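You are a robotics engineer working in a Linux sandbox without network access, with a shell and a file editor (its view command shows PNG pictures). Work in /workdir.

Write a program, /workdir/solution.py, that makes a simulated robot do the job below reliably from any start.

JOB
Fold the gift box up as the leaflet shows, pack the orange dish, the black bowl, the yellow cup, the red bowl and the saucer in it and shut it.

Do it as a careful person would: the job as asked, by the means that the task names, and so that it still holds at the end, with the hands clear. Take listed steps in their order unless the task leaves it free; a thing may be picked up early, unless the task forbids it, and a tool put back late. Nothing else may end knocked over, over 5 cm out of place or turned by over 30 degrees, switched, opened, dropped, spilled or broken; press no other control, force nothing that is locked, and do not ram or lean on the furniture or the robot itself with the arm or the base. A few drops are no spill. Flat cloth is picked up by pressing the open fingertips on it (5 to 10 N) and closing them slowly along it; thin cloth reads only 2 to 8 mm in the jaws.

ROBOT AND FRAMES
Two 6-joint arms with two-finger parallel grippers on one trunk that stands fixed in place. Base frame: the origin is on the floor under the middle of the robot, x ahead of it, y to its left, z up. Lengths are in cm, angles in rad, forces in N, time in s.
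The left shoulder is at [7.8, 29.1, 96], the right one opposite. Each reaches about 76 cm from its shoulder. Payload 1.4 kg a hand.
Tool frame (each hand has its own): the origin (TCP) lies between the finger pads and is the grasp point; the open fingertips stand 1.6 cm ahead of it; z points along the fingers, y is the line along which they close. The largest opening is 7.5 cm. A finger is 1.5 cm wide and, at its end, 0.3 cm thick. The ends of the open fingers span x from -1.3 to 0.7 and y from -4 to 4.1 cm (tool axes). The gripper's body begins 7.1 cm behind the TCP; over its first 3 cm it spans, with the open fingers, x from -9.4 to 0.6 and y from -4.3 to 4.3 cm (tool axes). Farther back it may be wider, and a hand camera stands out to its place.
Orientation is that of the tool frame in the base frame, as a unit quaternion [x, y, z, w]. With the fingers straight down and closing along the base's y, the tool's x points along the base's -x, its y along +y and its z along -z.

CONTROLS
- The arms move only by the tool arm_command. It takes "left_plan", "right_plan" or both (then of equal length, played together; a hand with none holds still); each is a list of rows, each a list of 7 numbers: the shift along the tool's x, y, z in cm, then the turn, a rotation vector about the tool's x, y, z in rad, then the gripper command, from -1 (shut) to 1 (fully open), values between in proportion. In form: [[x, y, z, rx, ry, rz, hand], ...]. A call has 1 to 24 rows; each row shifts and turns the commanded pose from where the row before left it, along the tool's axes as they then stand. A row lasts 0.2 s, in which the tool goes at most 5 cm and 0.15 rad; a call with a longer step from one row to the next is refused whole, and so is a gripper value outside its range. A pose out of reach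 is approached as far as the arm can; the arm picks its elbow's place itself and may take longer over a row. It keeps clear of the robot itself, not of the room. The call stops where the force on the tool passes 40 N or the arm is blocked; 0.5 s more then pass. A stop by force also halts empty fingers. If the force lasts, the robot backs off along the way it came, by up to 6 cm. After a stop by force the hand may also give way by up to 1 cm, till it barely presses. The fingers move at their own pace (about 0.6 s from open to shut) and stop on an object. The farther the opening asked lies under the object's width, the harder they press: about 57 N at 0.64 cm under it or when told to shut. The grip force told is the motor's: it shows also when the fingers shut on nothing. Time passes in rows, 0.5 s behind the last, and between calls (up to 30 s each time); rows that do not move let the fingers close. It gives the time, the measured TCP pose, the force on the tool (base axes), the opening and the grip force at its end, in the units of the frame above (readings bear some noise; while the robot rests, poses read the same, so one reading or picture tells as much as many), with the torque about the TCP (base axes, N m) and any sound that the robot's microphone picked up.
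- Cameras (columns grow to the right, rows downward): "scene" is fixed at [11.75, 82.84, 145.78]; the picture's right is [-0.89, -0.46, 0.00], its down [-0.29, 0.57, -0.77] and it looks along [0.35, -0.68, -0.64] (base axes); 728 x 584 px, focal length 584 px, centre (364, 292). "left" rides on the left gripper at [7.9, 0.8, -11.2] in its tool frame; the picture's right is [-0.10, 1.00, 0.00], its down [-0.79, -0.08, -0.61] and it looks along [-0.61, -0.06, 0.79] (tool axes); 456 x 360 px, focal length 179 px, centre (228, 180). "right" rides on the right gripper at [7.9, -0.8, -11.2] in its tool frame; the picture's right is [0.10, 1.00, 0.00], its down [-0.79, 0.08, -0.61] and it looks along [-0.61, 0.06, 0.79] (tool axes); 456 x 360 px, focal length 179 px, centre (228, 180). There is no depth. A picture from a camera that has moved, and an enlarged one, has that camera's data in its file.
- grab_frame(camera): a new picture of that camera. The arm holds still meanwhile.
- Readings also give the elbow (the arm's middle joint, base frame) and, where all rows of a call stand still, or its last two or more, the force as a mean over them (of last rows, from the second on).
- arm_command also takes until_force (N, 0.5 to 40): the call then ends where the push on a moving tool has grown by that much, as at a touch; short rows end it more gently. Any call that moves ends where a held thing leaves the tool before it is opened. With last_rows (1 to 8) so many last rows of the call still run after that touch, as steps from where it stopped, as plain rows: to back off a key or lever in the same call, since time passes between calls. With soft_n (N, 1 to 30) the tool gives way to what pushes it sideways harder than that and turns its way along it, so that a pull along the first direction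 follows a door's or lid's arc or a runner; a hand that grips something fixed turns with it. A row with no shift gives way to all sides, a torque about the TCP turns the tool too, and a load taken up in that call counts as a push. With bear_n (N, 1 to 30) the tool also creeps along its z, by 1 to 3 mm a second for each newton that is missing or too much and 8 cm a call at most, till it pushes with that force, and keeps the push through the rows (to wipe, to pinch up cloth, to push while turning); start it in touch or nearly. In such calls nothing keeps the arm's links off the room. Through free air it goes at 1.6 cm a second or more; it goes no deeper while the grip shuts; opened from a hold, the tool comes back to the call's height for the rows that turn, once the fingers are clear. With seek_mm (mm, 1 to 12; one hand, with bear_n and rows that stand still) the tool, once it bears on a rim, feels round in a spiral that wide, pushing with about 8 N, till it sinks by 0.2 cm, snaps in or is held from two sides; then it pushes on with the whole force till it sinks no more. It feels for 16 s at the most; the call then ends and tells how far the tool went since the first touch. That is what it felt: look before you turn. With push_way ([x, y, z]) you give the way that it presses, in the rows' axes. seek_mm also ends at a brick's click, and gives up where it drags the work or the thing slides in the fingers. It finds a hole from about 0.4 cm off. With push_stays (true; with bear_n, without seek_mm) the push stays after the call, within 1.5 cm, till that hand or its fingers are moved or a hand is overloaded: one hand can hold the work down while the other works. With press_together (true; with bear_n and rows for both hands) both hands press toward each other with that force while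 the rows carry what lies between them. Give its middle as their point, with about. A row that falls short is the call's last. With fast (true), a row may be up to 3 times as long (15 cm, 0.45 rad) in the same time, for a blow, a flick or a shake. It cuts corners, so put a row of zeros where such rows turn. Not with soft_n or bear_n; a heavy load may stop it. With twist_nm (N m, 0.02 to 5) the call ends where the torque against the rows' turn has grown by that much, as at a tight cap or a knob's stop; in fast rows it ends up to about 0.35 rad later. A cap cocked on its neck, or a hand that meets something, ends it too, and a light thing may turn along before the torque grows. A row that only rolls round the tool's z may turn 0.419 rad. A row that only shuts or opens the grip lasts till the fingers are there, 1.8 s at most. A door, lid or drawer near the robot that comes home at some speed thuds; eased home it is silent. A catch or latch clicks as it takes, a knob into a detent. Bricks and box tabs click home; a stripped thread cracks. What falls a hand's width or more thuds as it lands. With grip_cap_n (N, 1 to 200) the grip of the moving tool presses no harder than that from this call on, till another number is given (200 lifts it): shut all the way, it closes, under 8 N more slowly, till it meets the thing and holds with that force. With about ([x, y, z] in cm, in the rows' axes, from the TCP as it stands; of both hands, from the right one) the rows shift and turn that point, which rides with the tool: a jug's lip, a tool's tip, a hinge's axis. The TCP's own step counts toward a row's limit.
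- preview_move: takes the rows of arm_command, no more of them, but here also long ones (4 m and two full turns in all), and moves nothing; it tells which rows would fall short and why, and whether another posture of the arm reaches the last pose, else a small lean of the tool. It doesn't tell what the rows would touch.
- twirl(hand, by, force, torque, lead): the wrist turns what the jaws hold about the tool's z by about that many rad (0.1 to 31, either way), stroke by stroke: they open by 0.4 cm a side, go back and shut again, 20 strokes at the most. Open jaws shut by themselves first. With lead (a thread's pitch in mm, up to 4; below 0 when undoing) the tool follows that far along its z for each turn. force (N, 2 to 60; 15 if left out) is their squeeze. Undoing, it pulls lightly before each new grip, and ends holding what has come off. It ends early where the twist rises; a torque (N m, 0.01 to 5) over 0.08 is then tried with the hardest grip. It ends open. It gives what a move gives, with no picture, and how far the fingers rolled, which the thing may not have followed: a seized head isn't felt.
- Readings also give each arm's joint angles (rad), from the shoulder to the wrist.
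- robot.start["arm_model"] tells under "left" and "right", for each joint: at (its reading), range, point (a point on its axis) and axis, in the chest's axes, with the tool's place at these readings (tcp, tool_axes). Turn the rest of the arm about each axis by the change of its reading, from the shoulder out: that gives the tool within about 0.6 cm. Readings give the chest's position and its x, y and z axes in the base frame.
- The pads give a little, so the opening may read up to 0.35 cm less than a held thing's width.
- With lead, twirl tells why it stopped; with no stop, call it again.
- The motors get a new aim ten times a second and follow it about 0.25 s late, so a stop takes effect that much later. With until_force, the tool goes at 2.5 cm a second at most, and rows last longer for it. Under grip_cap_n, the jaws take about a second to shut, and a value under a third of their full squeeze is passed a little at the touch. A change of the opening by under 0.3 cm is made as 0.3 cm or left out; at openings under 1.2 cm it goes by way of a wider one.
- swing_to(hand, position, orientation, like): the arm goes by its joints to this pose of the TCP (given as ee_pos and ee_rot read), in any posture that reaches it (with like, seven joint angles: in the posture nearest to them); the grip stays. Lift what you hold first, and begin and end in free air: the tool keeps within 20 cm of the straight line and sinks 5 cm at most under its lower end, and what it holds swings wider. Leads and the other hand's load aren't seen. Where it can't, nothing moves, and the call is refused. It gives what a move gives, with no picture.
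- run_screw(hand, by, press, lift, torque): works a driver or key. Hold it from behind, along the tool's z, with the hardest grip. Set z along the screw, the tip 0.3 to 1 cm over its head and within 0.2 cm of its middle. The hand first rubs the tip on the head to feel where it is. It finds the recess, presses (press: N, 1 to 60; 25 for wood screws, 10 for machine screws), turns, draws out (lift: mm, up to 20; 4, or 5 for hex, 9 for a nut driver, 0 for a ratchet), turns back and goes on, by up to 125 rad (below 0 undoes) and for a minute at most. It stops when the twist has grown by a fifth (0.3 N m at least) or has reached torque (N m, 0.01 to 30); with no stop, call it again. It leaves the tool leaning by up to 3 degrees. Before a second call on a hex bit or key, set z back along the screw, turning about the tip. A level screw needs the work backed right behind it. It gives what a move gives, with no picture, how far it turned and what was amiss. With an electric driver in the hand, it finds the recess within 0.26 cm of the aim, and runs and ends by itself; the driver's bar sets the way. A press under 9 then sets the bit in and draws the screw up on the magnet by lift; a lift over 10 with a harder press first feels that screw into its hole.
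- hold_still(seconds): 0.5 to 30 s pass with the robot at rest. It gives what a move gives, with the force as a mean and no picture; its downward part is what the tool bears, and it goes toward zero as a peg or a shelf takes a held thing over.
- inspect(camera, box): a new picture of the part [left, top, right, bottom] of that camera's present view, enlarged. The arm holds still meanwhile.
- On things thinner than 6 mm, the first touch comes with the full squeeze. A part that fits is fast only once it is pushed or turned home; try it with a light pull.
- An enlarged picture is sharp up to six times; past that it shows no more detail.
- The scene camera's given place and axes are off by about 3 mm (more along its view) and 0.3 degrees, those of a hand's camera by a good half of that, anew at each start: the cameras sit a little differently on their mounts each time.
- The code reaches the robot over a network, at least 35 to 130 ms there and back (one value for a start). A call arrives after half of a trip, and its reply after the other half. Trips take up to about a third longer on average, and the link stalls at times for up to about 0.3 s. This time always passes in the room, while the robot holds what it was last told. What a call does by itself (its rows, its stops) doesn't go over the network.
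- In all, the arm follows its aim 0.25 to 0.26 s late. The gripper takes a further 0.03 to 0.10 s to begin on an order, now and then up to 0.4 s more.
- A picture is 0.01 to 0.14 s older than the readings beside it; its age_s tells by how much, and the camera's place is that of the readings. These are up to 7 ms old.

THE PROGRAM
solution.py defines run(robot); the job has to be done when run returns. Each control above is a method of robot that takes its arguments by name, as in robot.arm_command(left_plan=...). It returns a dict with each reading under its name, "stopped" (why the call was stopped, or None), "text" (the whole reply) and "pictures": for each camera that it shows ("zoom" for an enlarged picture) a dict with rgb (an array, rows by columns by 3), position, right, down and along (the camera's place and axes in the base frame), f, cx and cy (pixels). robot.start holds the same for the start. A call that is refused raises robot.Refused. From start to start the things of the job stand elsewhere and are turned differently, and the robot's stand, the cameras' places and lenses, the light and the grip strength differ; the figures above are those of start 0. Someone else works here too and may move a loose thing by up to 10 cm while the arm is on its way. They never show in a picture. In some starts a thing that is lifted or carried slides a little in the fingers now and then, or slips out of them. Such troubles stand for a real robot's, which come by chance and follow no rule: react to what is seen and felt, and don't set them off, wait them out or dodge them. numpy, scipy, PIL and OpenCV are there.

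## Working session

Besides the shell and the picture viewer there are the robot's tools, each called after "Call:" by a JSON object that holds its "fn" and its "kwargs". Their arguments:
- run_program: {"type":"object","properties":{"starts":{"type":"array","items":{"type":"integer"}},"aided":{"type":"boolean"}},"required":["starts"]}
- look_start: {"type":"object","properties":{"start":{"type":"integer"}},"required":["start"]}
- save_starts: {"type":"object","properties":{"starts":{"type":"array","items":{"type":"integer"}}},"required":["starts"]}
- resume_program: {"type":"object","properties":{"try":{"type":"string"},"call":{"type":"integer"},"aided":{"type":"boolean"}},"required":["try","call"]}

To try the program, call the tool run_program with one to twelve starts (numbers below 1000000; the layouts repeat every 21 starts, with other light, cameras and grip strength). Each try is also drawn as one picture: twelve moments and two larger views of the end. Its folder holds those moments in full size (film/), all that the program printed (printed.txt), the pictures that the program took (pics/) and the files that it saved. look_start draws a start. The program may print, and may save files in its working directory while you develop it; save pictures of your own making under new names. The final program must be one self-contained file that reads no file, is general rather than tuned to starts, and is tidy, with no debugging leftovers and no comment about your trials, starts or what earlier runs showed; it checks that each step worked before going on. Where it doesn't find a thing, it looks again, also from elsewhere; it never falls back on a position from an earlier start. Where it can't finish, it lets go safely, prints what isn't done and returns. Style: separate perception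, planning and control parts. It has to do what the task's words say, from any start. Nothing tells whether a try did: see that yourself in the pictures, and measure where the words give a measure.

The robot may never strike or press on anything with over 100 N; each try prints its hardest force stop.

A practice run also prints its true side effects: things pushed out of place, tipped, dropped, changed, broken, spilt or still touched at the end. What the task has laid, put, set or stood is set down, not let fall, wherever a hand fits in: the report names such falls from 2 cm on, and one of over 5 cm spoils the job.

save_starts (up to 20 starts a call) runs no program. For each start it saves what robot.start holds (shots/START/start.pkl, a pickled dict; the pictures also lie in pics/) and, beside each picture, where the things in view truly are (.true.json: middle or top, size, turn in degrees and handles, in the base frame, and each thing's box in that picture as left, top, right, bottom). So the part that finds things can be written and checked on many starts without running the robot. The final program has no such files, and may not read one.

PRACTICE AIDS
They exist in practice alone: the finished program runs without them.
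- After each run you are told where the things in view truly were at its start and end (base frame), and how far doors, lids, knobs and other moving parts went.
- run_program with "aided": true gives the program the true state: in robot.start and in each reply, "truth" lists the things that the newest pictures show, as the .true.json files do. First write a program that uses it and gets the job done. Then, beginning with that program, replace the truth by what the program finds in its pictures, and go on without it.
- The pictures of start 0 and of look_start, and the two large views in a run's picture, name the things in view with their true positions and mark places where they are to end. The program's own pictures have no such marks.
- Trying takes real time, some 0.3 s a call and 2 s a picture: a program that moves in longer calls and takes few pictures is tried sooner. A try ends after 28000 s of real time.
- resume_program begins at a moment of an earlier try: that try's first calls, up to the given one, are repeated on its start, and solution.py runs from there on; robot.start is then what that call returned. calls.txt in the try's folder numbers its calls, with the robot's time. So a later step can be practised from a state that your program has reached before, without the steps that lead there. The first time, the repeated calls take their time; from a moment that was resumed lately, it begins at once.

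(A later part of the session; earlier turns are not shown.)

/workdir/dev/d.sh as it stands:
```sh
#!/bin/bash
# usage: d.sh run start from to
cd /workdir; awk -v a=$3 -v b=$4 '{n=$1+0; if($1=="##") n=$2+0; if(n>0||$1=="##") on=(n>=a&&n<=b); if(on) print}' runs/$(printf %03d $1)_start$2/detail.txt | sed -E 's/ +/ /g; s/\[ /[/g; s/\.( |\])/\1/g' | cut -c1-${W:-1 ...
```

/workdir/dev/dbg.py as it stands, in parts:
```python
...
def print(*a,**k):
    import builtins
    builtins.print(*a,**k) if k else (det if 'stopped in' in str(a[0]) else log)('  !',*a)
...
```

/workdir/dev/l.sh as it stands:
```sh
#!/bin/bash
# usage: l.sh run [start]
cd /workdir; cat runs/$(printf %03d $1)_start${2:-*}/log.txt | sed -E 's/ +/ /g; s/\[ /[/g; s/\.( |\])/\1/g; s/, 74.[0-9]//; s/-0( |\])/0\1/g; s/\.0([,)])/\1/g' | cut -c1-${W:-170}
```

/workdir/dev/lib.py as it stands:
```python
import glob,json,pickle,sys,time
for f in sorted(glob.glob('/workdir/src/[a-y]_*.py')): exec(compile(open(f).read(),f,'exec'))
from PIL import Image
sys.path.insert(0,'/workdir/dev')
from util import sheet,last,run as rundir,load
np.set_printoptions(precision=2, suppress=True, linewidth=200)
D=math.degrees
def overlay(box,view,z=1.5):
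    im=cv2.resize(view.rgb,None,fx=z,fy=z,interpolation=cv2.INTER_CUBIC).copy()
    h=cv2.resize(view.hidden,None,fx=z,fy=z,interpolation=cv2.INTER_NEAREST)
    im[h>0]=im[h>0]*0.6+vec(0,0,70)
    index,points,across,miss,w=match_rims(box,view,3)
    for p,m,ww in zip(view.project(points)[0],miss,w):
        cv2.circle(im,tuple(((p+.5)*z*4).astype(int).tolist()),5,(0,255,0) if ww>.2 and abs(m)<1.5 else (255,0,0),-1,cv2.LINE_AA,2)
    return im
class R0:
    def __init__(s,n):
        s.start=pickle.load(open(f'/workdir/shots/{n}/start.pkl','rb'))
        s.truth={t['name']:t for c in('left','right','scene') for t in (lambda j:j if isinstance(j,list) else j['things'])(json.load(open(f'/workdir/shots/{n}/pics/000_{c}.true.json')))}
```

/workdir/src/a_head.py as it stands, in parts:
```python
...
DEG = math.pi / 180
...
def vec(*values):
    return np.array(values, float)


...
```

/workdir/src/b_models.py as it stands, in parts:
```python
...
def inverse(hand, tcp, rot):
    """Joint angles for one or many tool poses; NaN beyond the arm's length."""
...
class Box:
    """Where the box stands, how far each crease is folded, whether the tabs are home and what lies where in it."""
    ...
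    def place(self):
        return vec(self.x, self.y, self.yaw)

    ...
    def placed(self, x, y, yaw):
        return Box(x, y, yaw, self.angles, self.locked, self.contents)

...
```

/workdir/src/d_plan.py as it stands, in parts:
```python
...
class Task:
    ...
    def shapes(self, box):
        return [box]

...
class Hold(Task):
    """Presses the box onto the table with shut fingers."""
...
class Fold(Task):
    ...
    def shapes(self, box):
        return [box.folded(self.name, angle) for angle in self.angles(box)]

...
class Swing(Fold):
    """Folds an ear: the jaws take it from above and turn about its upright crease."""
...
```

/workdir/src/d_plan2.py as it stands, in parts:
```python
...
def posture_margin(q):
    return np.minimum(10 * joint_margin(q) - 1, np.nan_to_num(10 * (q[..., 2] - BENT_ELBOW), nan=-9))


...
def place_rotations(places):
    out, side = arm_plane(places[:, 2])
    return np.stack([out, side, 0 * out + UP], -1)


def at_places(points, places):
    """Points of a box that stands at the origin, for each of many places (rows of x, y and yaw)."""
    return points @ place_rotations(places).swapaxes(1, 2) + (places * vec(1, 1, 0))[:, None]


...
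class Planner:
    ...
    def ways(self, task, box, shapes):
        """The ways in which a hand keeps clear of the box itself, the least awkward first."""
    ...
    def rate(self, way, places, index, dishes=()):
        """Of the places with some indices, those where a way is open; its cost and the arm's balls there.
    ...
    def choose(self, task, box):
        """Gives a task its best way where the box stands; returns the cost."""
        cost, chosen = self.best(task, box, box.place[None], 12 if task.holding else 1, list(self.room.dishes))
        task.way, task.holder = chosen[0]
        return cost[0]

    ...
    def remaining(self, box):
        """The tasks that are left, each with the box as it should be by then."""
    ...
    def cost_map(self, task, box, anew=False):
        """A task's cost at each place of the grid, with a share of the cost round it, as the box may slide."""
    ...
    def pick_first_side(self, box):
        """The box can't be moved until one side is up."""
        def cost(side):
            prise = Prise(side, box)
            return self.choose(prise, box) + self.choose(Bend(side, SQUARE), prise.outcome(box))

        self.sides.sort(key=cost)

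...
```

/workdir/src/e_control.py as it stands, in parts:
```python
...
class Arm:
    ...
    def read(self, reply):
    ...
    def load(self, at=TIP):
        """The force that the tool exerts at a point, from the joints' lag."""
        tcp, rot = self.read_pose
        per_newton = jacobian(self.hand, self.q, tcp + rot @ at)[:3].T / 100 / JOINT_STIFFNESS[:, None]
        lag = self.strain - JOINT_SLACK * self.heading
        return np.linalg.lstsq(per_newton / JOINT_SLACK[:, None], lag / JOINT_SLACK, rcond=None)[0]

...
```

```bash
cd /workdir; cat > tmp/p5.py <<'E'
exec(open('dev/off.py').read())
rooms=pickle.load(open('tmp/rooms.pkl','rb'))
for n in map(int,sys.argv[1:]):
    room,box=rooms[n]; box=Box(*box.place); pl=Planner(room); pl.pick_first_side(box)
    print(n,box.place.round(1),'yaws -40..40')
    tot=0
    for task,shape in pl.remaining(box):
        m=pl.cost_map(task,shape).reshape(pl.GRID.shape[:3])
        if isinstance(task,Pack) and task.name!='saucer': continue
        print(f'{str(task)[:26]:26s}',' '.join(f'{m[:,:,k].min():4.1f}/{(m[:,:,k]<m.min()+2).sum():2d}' for k in range(9)))
E
OMP_NUM_THREADS=1 python3 tmp/p5.py 8
```

```text
8 [47.9  3.5  0.6] yaws -40..40
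prise the near side         0.9/ 4  0.8/14  0.8/24  0.8/23  1.1/22  1.1/27  0.7/37  0.5/39  0.1/41
bend the near side          0.8/ 4  0.4/15  0.1/25  0.0/36  0.0/57  0.0/53  0.0/52  0.0/50  0.0/47
prise the inner wall        1.8/ 4  0.4/15  0.1/25  0.0/36  0.0/57  0.0/50  0.0/49  0.1/43  0.5/33
prise the far side          0.8/ 4  0.4/15  0.1/23  0.2/22  0.3/29  0.3/19  0.2/22  0.2/31  0.1/35
bend the far side           0.8/ 4  0.4/15  0.1/25  0.0/32  0.1/39  0.2/31  0.1/41  0.1/45  0.0/47
flatten the far side        1.3/ 4  1.0/15  0.8/25  0.7/36  0.8/48  0.6/37  0.6/41  0.5/47  0.5/48
flatten the near side       1.6/ 4  1.3/15  1.1/25  1.1/35  1.1/42  1.0/35  0.8/41  0.8/47  0.7/49
swing the near front ear    1.6/ 2  1.1/ 8  0.7/17  0.4/30  0.3/57  0.3/57  0.3/57  0.3/55  0.4/52
swing the far front ear     2.0/ 4  1.5/11  1.2/21  0.9/30  0.8/35  1.0/21  1.2/15  1.4/ 9  1.7/ 6
swing the near back ear     4.0/ 0  3.8/ 0  2.2/ 3  1.1/18  0.8/40  0.8/41  0.8/46  0.8/40  0.8/31
swing the far back ear     30.0/ 0  3.3/ 2  3.2/ 5  3.0/ 3  3.1/ 3  3.2/ 1 30.0/ 0  2.9/ 6  2.6/ 5
raise the inner wall        1.7/ 3  1.0/12  0.6/21  0.4/28  0.3/49  0.5/44  0.8/36  1.2/22  1.9/ 6
break the inner wall        1.1/ 4  0.7/15  0.3/25  0.3/34  0.3/53  0.3/46  0.3/47  0.3/41  0.3/33
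tuck the inner wall         1.0/ 3  0.7/14  0.2/25  0.0/35  0.0/58  0.0/56  0.1/44  0.4/30  0.7/16
seat the inner wall         0.8/ 4  0.4/15  0.1/25  0.0/36  0.0/60  0.0/60  0.0/60  0.0/59  0.0/59
prise the near wing         2.8/ 0  2.3/ 0  1.8/ 8  1.4/19  1.2/21  0.8/31  0.7/30  0.3/20  0.1/20
bend the near wing          1.2/ 2  1.0/ 7  0.6/17  0.2/30  0.0/58  0.0/60  0.0/40  0.0/30  0.0/20
flatten the near wing       2.5/ 2  2.4/ 3  1.9/ 6  1.5/12  1.4/35  1.2/50  0.9/50  0.8/40  0.7/30
prise the far wing         30.0/ 0 30.0/ 0  1.6/ 1  0.6/ 6  0.4/29  0.1/36  0.0/56  0.0/60  0.0/60
bend the far wing          30.0/ 0  1.8/ 2  0.9/ 4  0.4/13  0.2/39  0.0/49  0.0/60  0.0/60  0.0/60
flatten the far wing        2.4/ 1  1.9/ 4  1.4/15  1.3/28  1.0/52  0.7/58  0.7/60  0.6/60  0.6/50
prise the flap              3.9/ 0  1.7/11  1.1/27  0.9/40  0.9/65  0.9/59  0.9/48  0.9/31  1.0/25
bend the flap               1.3/ 5  0.8/19  0.3/33  0.1/47  0.1/70  0.1/60  0.1/56  0.1/43  0.1/30
flatten the flap            1.6/ 7  1.2/20  0.8/33  0.7/44  0.7/68  0.7/60  0.7/50  0.7/41  0.7/33
lift the back wall          1.1/10  0.8/21  0.4/33  0.1/41  0.2/54  0.3/40  0.6/28  1.0/11  1.4/ 2
push the lid                2.3/ 0  1.0/23  0.3/43  0.0/56  0.0/70  0.0/60  0.0/60  0.0/51  0.1/37
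pack the saucer             0.5/44  0.5/45  0.5/44  0.5/44  0.5/51  0.5/42  0.5/40  0.5/37  0.5/35
shut the lid                2.5/ 8  1.9/31  1.5/50  1.2/51  1.2/62  1.3/46  1.6/27  2.2/13 30.0/ 0
```

```bash
cd /workdir; cat > tmp/p6.py <<'E'
exec(open('dev/off.py').read())
rooms=pickle.load(open('tmp/rooms.pkl','rb'))
room,box=rooms[8]; box=Box(*box.place); pl=Planner(room); pl.pick_first_side(box)
task,shape=[r for r in pl.remaining(box) if str(r[0])=='swing the far back ear'][0]
ws=pl.ways(task,shape,task.shapes(shape))
print([(np.round(w.style,1).tolist(),round(float(w.cost),2)) for w in ws if w.hand=='left'])
for place in ((40,-8,0),(36,-12,0),(44,-4,10),(33,-4,-10)):
  P=np.array([place])*vec(1,1,DEG); b=shape.placed(*P[0])
  print(place,'total',pl.choose(task,b))
  for w in ws:
    q=inverse(w.hand,at_places(w.tcps,P),place_rotations(P)[:,None]@w.rots)[0]
    if posture_margin(q).min()>-3: print('  ',w.hand,np.round(w.style,1),posture_margin(q).round(1),'roll',q[:,5].round(1),'cost',pl.rate(w,P,np.arange(1))[1].round(1))
E
OMP_NUM_THREADS=1 python3 tmp/p6.py
```

```text
[([0.7, 1.0, 1.6], 0.34), ([0.7, 1.0, 1.4], 0.41), ([0.7, 1.0, 1.7], 0.57), ([0.7, -1.0, 1.2], 0.85), ([0.7, -1.0, 1.4], 0.88), ([0.7, 1.0, 1.9], 1.07), ([0.7, -1.0, 1.6], 1.35), ([0.7, 1.0, 1.2], 1.62)]
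(40, -8, 0) total inf
   left [ 0.7 -1.   1.2] [ 6.8  8.6  6.8 -1. ] roll [-0.6 -0.1  0.8  1.8] cost []
   left [ 0.7 -1.   1.4] [3.7 5.4 4.3 0.5] roll [-0.6 -0.1  0.8  1.7] cost [1.6]
   left [ 0.7 -1.   1.6] [-1.4  0.7  0.8  1.2] roll [-0.6 -0.1  0.8  1.6] cost []
   right [ 0.7 -1.   1.6] [-2.4  0.5  0.1  0.1] roll [ 1.8  1.3  0.5 -0.4] cost []
(36, -12, 0) total 1.8888558049886706
   left [ 0.7 -1.   1.2] [ 7.7  9.   6.7 -1.9] roll [-0.5  0.   0.9  1.9] cost []
   right [ 0.7 -1.   1.2] [ 0.3  5.2 10.3 10.4] roll [ 1.9  1.4  0.5 -0.4] cost [1.8]
   left [ 0.7 -1.   1.4] [4.7 5.9 4.6 0.7] roll [-0.5  0.   0.9  1.8] cost [1.3]
   right [ 0.7 -1.   1.4] [1.1 5.6 7.7 7.7] roll [ 1.8  1.4  0.5 -0.4] cost [1.]
   left [ 0.7 -1.   1.6] [0.1 1.6 1.7 2.1] roll [-0.5  0.   0.9  1.7] cost [2.6]
   right [ 0.7 -1.   1.6] [1.8 5.  4.9 4.9] roll [ 1.8  1.3  0.5 -0.4] cost [1.4]
(44, -4, 10) total inf
   left [ 0.7 -1.   1.2] [ 7.5  9.1  7.  -0.6] roll [-0.6 -0.   0.9  1.8] cost []
   left [ 0.7 -1.   1.4] [4.6 6.  4.8 1.2] roll [-0.6 -0.   0.9  1.8] cost [1.]
   left [ 0.7 -1.   1.6] [0.2 1.7 1.8 2.2] roll [-0.5 -0.   0.8  1.7] cost [2.5]
(33, -4, -10) total inf
   left [ 0.7 -1.   1.2] [ 9.1 10.8  9.9  3.4] roll [-0.8 -0.3  0.7  1.6] cost [0.8]
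   left [ 0.7 -1.   1.4] [7.  8.1 7.6 4.1] roll [-0.8 -0.3  0.7  1.5] cost [0.9]
   right [ 0.7 -1.   1.4] [-1.8  2.8  6.2  7.1] roll [ 2.1  1.7  0.8 -0.1] cost []
   left [ 0.7 -1.   1.6] [4.8 5.3 5.3 4.8] roll [-0.7 -0.2  0.6  1.5] cost [1.4]
   right [ 0.7 -1.   1.6] [-1.1  3.4  3.7  3.6] roll [ 2.1  1.6  0.8 -0.1] cost []
```

```bash
cd /workdir; cat > tmp/p6.py <<'E'
exec(open('dev/off.py').read())
rooms=pickle.load(open('tmp/rooms.pkl','rb'))
room,box=rooms[8]; box=Box(*box.place)
for spots in ([(-4, -4), (4, -4), (-4, 4), (4, 4), (0, 17), (0, 25), (0, -16.5)],[(-4, -4), (4, -4), (-4, 4), (4, 4), (0, 17), (0, 27), (-5,-12.3),(0,-12.3),(5,-12.3)]):
  Swing.holding=Hold(spots,14.0)
  pl=Planner(room); pl.pick_first_side(box)
  for task,shape in pl.remaining(box):
    if not isinstance(task,Swing): continue
    m=pl.cost_map(task,shape).reshape(pl.GRID.shape[:3])
    print(f'{str(task)[:26]:26s}',' '.join(f'{m[:,:,k].min():4.1f}/{(m[:,:,k]<4).sum():2d}' for k in range(9)))
    if task.name=='far back ear': print(np.minimum(m[:,:,4],9).round().astype(int).T)
E
OMP_NUM_THREADS=1 python3 tmp/p6.py
```

```text
swing the near front ear    1.6/ 3  1.1/10  0.7/17  0.4/30  0.3/59  0.3/57  0.3/57  0.3/55  0.4/52
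swing the far front ear     2.0/ 4  1.5/11  1.2/22  0.9/30  0.8/35  1.0/21  1.2/15  1.4/10  1.7/ 6
swing the near back ear     4.0/ 0  3.8/ 5  2.2/10  1.1/19  0.8/41  0.8/41  0.8/47  0.8/40  0.8/31
swing the far back ear     30.0/ 0  3.3/ 1  3.2/ 5  3.0/ 3  3.1/ 3  3.2/ 1 30.0/ 0  2.9/ 6  2.6/ 5
[[9 9 9 9 9 9 9 9 9 9 9]
 [9 9 9 9 9 9 9 9 9 9 9]
 [9 9 9 9 9 9 9 9 9 9 9]
 [9 9 9 9 3 3 9 9 9 9 9]
 [9 9 9 9 3 9 9 9 9 9 9]
 [9 9 9 9 9 9 9 9 9 9 9]
 [9 9 9 9 9 9 9 9 9 9 9]
 [9 9 9 9 9 9 9 9 9 9 9]
 [9 9 9 9 9 9 9 9 9 9 9]
 [9 9 9 9 9 9 9 9 9 9 9]]
swing the near front ear    1.5/ 3  1.1/10  0.7/17  0.4/30  0.3/59  0.3/57  0.3/57  0.3/55  0.4/52
swing the far front ear     1.9/ 4  1.5/11  1.2/22  0.9/30  0.8/35  1.0/21  1.2/15  1.4/10  1.7/ 6
swing the near back ear     1.6/ 3  1.4/11  0.9/22  0.6/35  0.5/60  0.5/60  0.5/59  0.5/46  0.5/31
swing the far back ear     30.0/ 0  2.1/ 5  1.6/14  1.2/18  1.0/30  1.1/25  1.1/26  1.2/20  1.8/ 8
[[9 9 9 9 3 3 3 9 9 9 9]
 [9 9 9 9 3 3 3 9 9 9 9]
 [9 9 9 9 3 3 9 9 9 9 9]
 [9 9 9 9 2 3 9 9 9 9 9]
 [9 9 9 9 2 9 9 9 9 9 9]
 [9 9 9 9 2 2 9 9 9 9 9]
 [9 9 9 9 2 1 1 9 9 9 9]
 [9 9 9 9 2 1 1 2 9 9 9]
 [9 9 9 9 2 1 1 1 2 9 9]
 [9 9 9 9 2 1 1 1 2 9 9]]
```

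```bash
cd /workdir; ls -d runs/062*; dev/l.sh 62 1 | cut -c1-120; grep -n "Flatten" runs/062_start1/detail.txt | head -5
```

```text
runs/062_start1
runs/062_start10
runs/062_start12
begin 47,8,-1(e0.3) ['orange dish', 'black bowl', 'yellow cup', 'red bowl', 'saucer']
0 Prise ns r(-5.8,-1,-0.5,0.7) 28s 47,8,-2(e0) ns 1/0 
10 Prise ns l(0,1,0.5,0.7) 24s 46,8,-2(e0.2) ns 0/0 
23 Prise ns l(-5.8,1,0.5,0.7) 18s 46,8,-3(e0.3) ns 1/0 
33 Prise ns l(5.8,1,0.2,0.6) 26s 45,8,-3(e0.2) ns 15/15 
45 Bend ns l(5.8,1,0) 52s 47,8,-2(e0.1) ns 60/61 
55 Prise iw r(1.5,1,0.3,0.7) 30s 46,7,-3(e0.2) iw -2±3/3 
67 Prise iw r(0,1,0.3,0.7) 30s 46,7,-3(e0.3) iw 7±3/15 
 89 STOP stopped in row 5 (left hand): the arm was blocked (hand on something outside); the commanded pose is now the me
 ! prise the inner wall: stopped in row 5 (left hand): the arm was blocked (hand on something outside); the commanded po
81 Prise iw l(1.5,1,0.5,0.7) 50s 46,6,-3(e0.1) iw 6±6/14 
105 Prise iw r(-1.5,1,0.3,0.7) 30s 46,6,-3(e0.2) iw 13±3/22 
118 Park od r(0,0) 26s 46,6,-3(e0.2) iw 13±3/22 at [-0.7 -50.1 0 ] want [-0.2 -49.9] true [-0.2 -49.8 0.9] tilt 0 
134 Carry ns l(0,1,0) 24s 37,-8,0(e0.2) iw 14±3/22 ns 62/63 
145 Prise fs r(0,1,0,0.7) 33s 37,-8,0(e0.1) iw 14±3/22 fs 14/14 
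159 Bend fs r(0,1,0) 22s 36,-8,1(e0.3) iw 14±3/22 fs 18±2/11 
167 Bend fs r(5.8,1,0) 20s 35,-8,0(e0.4) iw 14±3/22 fs 62/63 
175 Carry ns r(0,-1,0) 15s 38,-8,0(e0.2) iw 14±3/22 ns 61/63 
183 Flatten fs r(0,1,0,0.5) 23s 36,-8,-1(e0.2) iw 14±3/22 fs 75/77 
192 Flatten fs l(-5.8,-1,0,0.6) 31s 35,-8,-1(e0.2) fs 80/83 
202 Carry fs r(0,1,0) 21s 37,-8,1(e0.1) iw 14±3/22 fs 82/83 
213 Flatten ns l(0,1,0.3,0.5) 32s 38,-8,1(e0.2) ns 76/79 
225 Flatten ns l(5.8,1,0.2,0.5) 23s 37,-8,2(e0.2) ns 78/82 
235 Flatten ns r(0,-1,-0.3,0.5) 28s 37,-8,1(e0.2) iw 14±3/22 ns 78/82 
244 Swing nfe r(0.7,1,1.6) 42s 37,-8,0(e0.2) iw 14±3/22 nfe 85/86 
261 Swing ffe r(-0.7,1,-1.2) 32s 37,-8,1(e0.2) ffe 92/86 
276 Flatten fs r(0,1,0,0.6) 33s 33,-8,-0(e0.2) iw 15±3/22 fs 82/83 
287 Carry fs r(5.8,1,0) 16s 38,-8,0(e0.3) fs 91/83 
295 Swing nbe r(-0.7,-1,-1.6) 43s 37,-8,0(e0.1) nbe 87/84 nofit[303]
 322 STOP stopped in row 4 (left hand): the force on the tool passed its limit at 40 N (the readings are from after the 
 ! flatten the near side: stopped in row 4 (left hand): the force on the tool passed its limit at 40 N (the readings are
315 Flatten ns l(0,1,0.5,0.5) 21s 37,-8,0(e0.4) ns 75/78 
 331 STOP stopped in row 17 (right hand): the force on the tool passed its limit at 40 N (the readings are from after th
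 ! flatten the near side: stopped in row 17 (right hand): the force on the tool passed its limit at 40 N (the readings a
324 Flatten ns r(0,-1,-0.2,0.5) 23s 39,-8,1(e0.2) ns 79/82 
333 Carry ns r(-5.8,-1,0) 16s 37,-8,-9(e0.2) ns 79/82 
342 Carry ns l(5.8,1,0) 25s 37,-8,-0(e0) ns 79/82 nofit[346]
353 Carry ns l(0,1,0.2) 17s 37,-8,-11(e0.8) ns 75/82 
361 Flatten ns r(0,-1,-0.5,0.5) 30s 39,-9,-10(e0.2) ns 81/82 
370 Carry ns r(0,-1,-0.2) 16s 37,-8,-2(e0.1) ns 80/82 
379 Swing fbe r(0.7,-1,1.6) 37s 37,-8,-1(e0.1) fbe 81/85 
394 Raise iw r(1.5,1,0.3) 38s 37,-8,-2(e0.2) fw 43/43 wt 7±4/1 iw 23±4/27 
409 Break iw r(1.5,1,0.2) 31s 37,-9,-1(e0.2) fw 41/43 wt 43±5/41 iw 19±6/22 
421 Tuck iw r(0,1,0) 45s 37,-9,-1(e0.2) fw 50/51 wt 57±5/45 iw 50±6/63 
439 Tuck iw r(-1.5,1,0) 37s 37,-9,-1(e0.1) fw 51/52 wt 56±5/45 iw 51±6/63 
455 Tuck iw r(1.5,1,0) 38s 37,-9,-1(e0.1) fw 51/52 wt 56±5/45 iw 51±6/63 
471 Tuck iw r(0,1,-0.2) 36s 38,-9,0(e0.3) fw 89/90 wt 76±3/72 iw 103±3/106 nofit[486]
 493 TXT heard: click, click
486 Seat iw r(0,-1,0) 23s 37,-9,-1(e0.1) fw 89/89 wt 90/88 iw 90/91 ns 80/89 fs 82/89 nofit[490, 495]
496 Prise nw l(1.4,1,0,0.7) 31s 37,-9,-1(e0.3) ns 80/89 nw 8±3/5 fs 82/89 
507 Prise nw l(3.2,1,0,0.7) 25s 37,-9,-1(e0.3) ns 80/89 nw 11±3/8 fs 82/89 
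519 Prise nw l(-0.4,1,0,0.7) 35s 37,-9,-1(e0.2) ns 80/89 nw 21/19 
536 Bend nw l(-0.4,1,0) 22s 37,-9,-1(e0.1) ns 80/89 nw 62/64 
544 Flatten nw l(-0.4,1,0.3,0.5) 34s 38,-9,-1(e0.4) ns 80/89 nw 88/93 nofit[546]
558 Flatten nw r(-0.4,-1,-0.5,0.5) 30s 37,-9,-2(e0.2) ns 80/89 nw 96/100 
569 Prise Fw l(-1.4,-1,0,0.7) 33s 37,-9,-2(e0.1) ns 80/89 Fw 0/0 nofit[582]
584 Prise Fw l(-1.4,1,0,0.7) 23s 38,-9,-3(e0.1) Fw -2±3/0 
597 Prise Fw l(-3.2,1,0,0.7) 16s 38,-9,-4(e0.1) Fw -2/0 
610 Prise Fw l(0.4,1,0,0.7) 20s 38,-9,-3(e0.2) Fw -2±2/0 
620 Prise Fw l(-3.2,-1,0,0.7) 25s 38,-9,-3(e0.2) Fw -0±3/0 
632 Prise Fw l(0.4,-1,0,0.7) 26s 38,-9,-3(e0.2) ns 80/89 Fw -0/0 
646 Prise Fw l(0.4,-1,-0.2,0.7) 25s 38,-9,-4(e0.2) Fw 1±3/0 
660 Prise Fw l(-1.4,-1,-0.2,0.7) 22s 38,-9,-3(e0.1) Fw 2±3/0 
671 Prise Fw l(-3.2,-1,-0.2,0.7) 0s 38,-9,-3(e0.1) Fw 2±3/0 
ine 3114, in run
 main(JOB)
 ~~~~^^^^^
 File "solution.py", line 3105, in main
 def main(job): job.work()
 ~~~~~~~~^^
 File "solution.py", line 3000, in work
 self.carry_out(task)
 ~~~~~~~~~~~~~~^^^^^^
 File "solution.py", line 3091, in carry_out
 try: _carry_out(self,task)
 ~~~~~~~~~~^^^^^^^^^^^
 File "solution.py", line 2977, in carry_out
 raise Failed(f"no attempt to {task} has worked")
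sol.Failed: no attempt to prise the far wing has worked

end 671 t1550 wall 1479
153:## 183 Flatten fs r(0.0,1.0,0.0,0.5) None
159:183 Flatten fs r(0.0,1.0,0.0,0.5) 23s 36,-8,-1(e0.2) iw 14±3/22 fs 75/77  
160:## 192 Flatten fs l(-5.8,-1.0,0.0,0.6) None
166:192 Flatten fs l(-5.8,-1.0,0.0,0.6) 31s 35,-8,-1(e0.2) fs 80/83  
176:## 213 Flatten ns l(0.0,1.0,0.3,0.5) None
```

```bash
cd /workdir; dev/d.sh 62 1 183 243 | grep -v look | cut -c1-130; dev/d.sh 62 1 421 438;  dev/d.sh 62 1 471 486
```

```text
## 183 Flatten fs r(0.0,1.0,0.0,0.5) None
 187 r at [4.1 0 0 ] goal [4.3 -0 0.3] drot [0 1 -0] F [-0 -0 -17] o 7.4 0.1
 189 r at [4.4 0.1 0.2] goal [4.3 -0 0.4] drot [1 -0 -0] F [-5 -0 -13] o 2.08 2.4
 191 r at [2.1 -0.4 6.2] goal [2 -0 6.1] drot [-1 -1 -0] F [-1 1 2] o 6.9 0.0
183 Flatten fs r(0.0,1.0,0.0,0.5) 23s 36,-8,-1(e0.2) iw 14±3/22 fs 75/77 
## 192 Flatten fs l(-5.8,-1.0,0.0,0.6) None
 198 l at [3.4 5.8 0.5] goal [3.6 5.8 0.4] drot [-0 -0 -0] F [-0 -0 -15] o 7.46 0.0
 199 l at [3.4 5.7 0.9] goal [3.6 5.8 0.4] drot [-2 -0 0] F [-4 -0 -14] o 2.35 5.9
 201 l at [1.7 6.4 5.8] goal [1.7 5.8 6 ] drot [1 1 0] F [0 -1 0] o 7.12 0.0
192 Flatten fs l(-5.8,-1.0,0.0,0.6) 31s 35,-8,-1(e0.2) fs 80/83 
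## 202 Carry fs r(0.0,1.0,0.0) None
 208 r at [7.6 -0.3 0.3] goal [8.8 -0 2.6] drot [-1 3 0] F [0 0 0] o 0.4 0.1
 209 r at [7.6 -0.3 0.4] goal [8.8 -0 2.6] drot [-1 2 0] F [0 -0 -1] o 0.4 0.3
 210 r at [10.6 0.3 1.1] goal [11.6 0.3 2.6] drot [-1 2 0] F [0 -0 -0] o 0.42 1.2
 211 r at [9.2 0.1 8 ] goal [9.2 0 8.2] drot [-0 -0 0] F [-0 0 1] o 3.12 0.0
202 Carry fs r(0.0,1.0,0.0) 21s 37,-8,1(e0.1) iw 14±3/22 fs 82/83 
## 213 Flatten ns l(0.0,1.0,0.3,0.5) None
 220 l at [-4.7 0.4 0.5] goal [-4.4 0 0.5] drot [0 -0 -0] F [-1 1 -13] o 7.48 0.1
 222 l at [-5.3 0.3 0.6] goal [-4.4 0 0.6] drot [0 2 0] F [5 1 -13] o 2.11 4.9
 224 l at [-2.1 1.3 5.8] goal [-2.1 1.7 6 ] drot [-1 1 -0] F [-0 -0 -5] o 6.96 0.1
213 Flatten ns l(0.0,1.0,0.3,0.5) 32s 38,-8,1(e0.2) ns 76/79 
## 225 Flatten ns l(5.8,1.0,0.2,0.5) None
 231 l at [-3.7 6 0.4] goal [-3.6 5.8 0.4] drot [-0 -0 0] F [-0 -0 -15] o 7.42 0.0
 232 l at [-4.7 6 0.5] goal [-3.6 5.8 0.5] drot [0 2 1] F [6 -0 -11] o 2.53 4.6
 234 l at [-2.1 6.5 6 ] goal [-2.1 6.7 6.2] drot [0 1 0] F [0 0 -4] o 6.96 0.1
225 Flatten ns l(5.8,1.0,0.2,0.5) 23s 37,-8,2(e0.2) ns 78/82 
## 235 Flatten ns r(0.0,-1.0,-0.3,0.5) None
 240 r at [-3.7 -0.2 0.3] goal [-3.5 -0 0.5] drot [-1 0 0] F [-0 0 -18] o 7.44 0.1
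 241 r at [-4.8 -0.5 0.5] goal [-3.5 -0 0.6] drot [-3 3 -0] F [3 0 -18] o 2.61 4.5
 243 r at [-2.6 -1.1 6.1] goal [-2.1 -1.7 6 ] drot [1 0 0] F [1 -1 2] o 6.88 0.0
235 Flatten ns r(0.0,-1.0,-0.3,0.5) 28s 37,-8,1(e0.2) iw 14±3/22 ns 78/82 
 421 look hand sh0.92/104/7 37,-9,-1(e0.2) fw 41/43 wt 43±5/41 iw 19±6/22 ns 80/81 fs 82/82 fbe 82/85
 421 look hand sh0.91/99/6 37,-9,-1(e0.2) fw 45/43 wt 16±7/41 iw 50±8/22 ns 80/81 fs 82/82 fbe 82/85
## 421 Tuck iw r(0.0,1.0,0.0) ((0, 17), array([0., 0., 0]), np.float64(3.141592653589793))
 423 look hand sh0.87/164/5 37,-9,-1(e0.1) fw 41/43 wt 43±5/41 iw 20±6/22 ns 80 fs 82 fbe 82/85
 426 l at [0 16.9 0.4] goal [-0 17 0.3] drot [-0 -0 0] F [0 0 -14] o 0.0 37.9
 428 look hand sh0.90/188/8 37,-9,-1(e0.1) fw 43/43 wt 44±5/41 iw 17±6/22 ns 80 fs 82 fbe 82/85
 431 r at [-0.1 -7.5 2.3] goal [-0 -7.8 2.4] drot [1 0 -0] F [0 -1 -7] o 1.57 40.6
 431 l at [0.1 17 0.3] goal [0 17 0.3] drot [-0 -0 -0] F [-0 -0 -16] o 0.0 38.6
 432 r at [-0.1 -7.5 2.3] goal [-0 -7.8 2.4] drot [1 1 -0] F [0 -1 -8] o 1.45 34.6
 432 l at [0 16.9 0.4] goal [0 17 0.3] drot [-0 -0 -0] F [0 0 -15] o 0.0 38.2
 433 r at [0 -6.5 0.7] goal [-0 -6.4 1 ] drot [0 -0 -0] F [-0 -0 -2] o 2.38 0.6
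 433 l at [0 16.9 0.4] goal [0 17 0.3] drot [-0 -0 -0] F [0 0 -16] o 0.0 38.3
 434 STOP stopped in row 7 (right hand): the held thing left the tool; the commanded pose is now the measured one
 435 STOP stopped in row 6 (right hand): the held thing left the tool; the commanded pose is now the measured one
 436 r at [-0 -7.9 1.6] goal [-0 -7.8 1 ] drot [-0 -0 -0] F [0 0 -2] o 0.84 50.9
 436 l at [-0.2 17 0.3] goal [0 17 0.3] drot [-1 0 0] F [0 0 -14] o 0.0 38.5
 437 r at [-1.1 -8.2 9.8] goal [-0 -7.8 9 ] drot [-0 2 -0] F [1 0 -1] o 2.62 0.1
 437 l at [-0.2 17 0.3] goal [0 17 0.3] drot [-1 0 0] F [0 0 -14] o 0.0 38.4
421 Tuck iw r(0.0,1.0,0.0) 45s 37,-9,-1(e0.2) fw 50/51 wt 57±5/45 iw 50±6/63 
 471 look hand sh0.90/121/1 37,-9,-1(e0.1) fw 90/52 wt 76±3/45 iw 103±3/63 ns 80 fs 82 fbe 82/85
 471 look hand sh0.91/161/3 37,-9,-1(e0.1) fw 51/52 wt 56±5/45 iw 51±6/63 ns 80 fs 82 fbe 82/85
## 471 Tuck iw r(0.0,1.0,-0.2) ((0, 17), array([0., 0., 0]), np.float64(3.141592653589793))
 473 look hand sh0.85/164/2 37,-9,-1(e0.1) fw 51/52 wt 56±5/45 iw 51±6/63 ns 80 fs 82 fbe 82/85
 475 l at [-0 17.1 0.3] goal [0 17 0.3] drot [1 0 0] F [-0 -0 -18] o 0.0 38.4
 477 look hand sh0.88/173/3 37,-9,-1(e0.1) fw 51/52 wt 56±4/45 iw 52±5/63 ns 80 fs 82 fbe 82/85
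 480 r at [0 -7.6 3.7] goal [0 -7.8 2.5] drot [1 -0 0] F [-0 0 -12] o 1.17 18.3
 480 l at [0 17.2 0.3] goal [0 17 0.3] drot [1 0 0] F [-0 -0 -18] o 0.0 38.7
 481 r at [0 -7.8 2.9] goal [0 -7.8 2.5] drot [0 -0 0] F [-0 0 -8] o 0.84 51.3
 481 l at [0 17.2 0.3] goal [0 17 0.3] drot [1 0 0] F [-0 -0 -18] o 0.0 38.2
 482 r at [0.2 -6.2 0.5] goal [-0 -6.4 1.1] drot [0 -1 0] F [0 -1 -1] o 2.44 0.3
 482 l at [0 17.2 0.3] goal [0 17 0.3] drot [1 0 0] F [-0 -0 -18] o 0.0 38.4
 483 r at [0.1 -7.7 0.9] goal [0 -7.8 1.1] drot [-0 -1 0] F [0 -0 3] o 0.85 43.2
 483 l at [0 17.2 0.3] goal [0 17 0.3] drot [1 0 0] F [-0 -0 -18] o 0.0 38.5
 484 r at [-0.2 -7.8 9.1] goal [0 -7.8 9.1] drot [0 0 1] F [1 -0 1] o 2.66 0.1
 484 l at [0 17.2 0.3] goal [0 17 0.3] drot [1 0 0] F [-0 -0 -18] o 0.0 38.7
 486 look hand sh0.72/105/5 38,-9,0(e0.3) wt 76±3/72 iw 103±3/106 ns 80 fs 82 fbe 82/85
 486 NOFIT hand sh0.58/104/36 37,-9,-1(e0.1) fw 52±8/90 wt 51±8/72 iw 43±8/106 ns 80 fs 82 fbe 82/85
471 Tuck iw r(0.0,1.0,-0.2) 36s 38,-9,0(e0.3) fw 89/90 wt 76±3/72 iw 103±3/106 nofit[486]
## 486 Seat iw r(0.0,-1.0,0.0) None
486 Seat iw r(0.0,-1.0,0.0) 23s 37,-9,-1(e0.1) fw 89/89 wt 90/88 iw 90/91 ns 80/89 fs 82/89 nofit[490, 495]
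```

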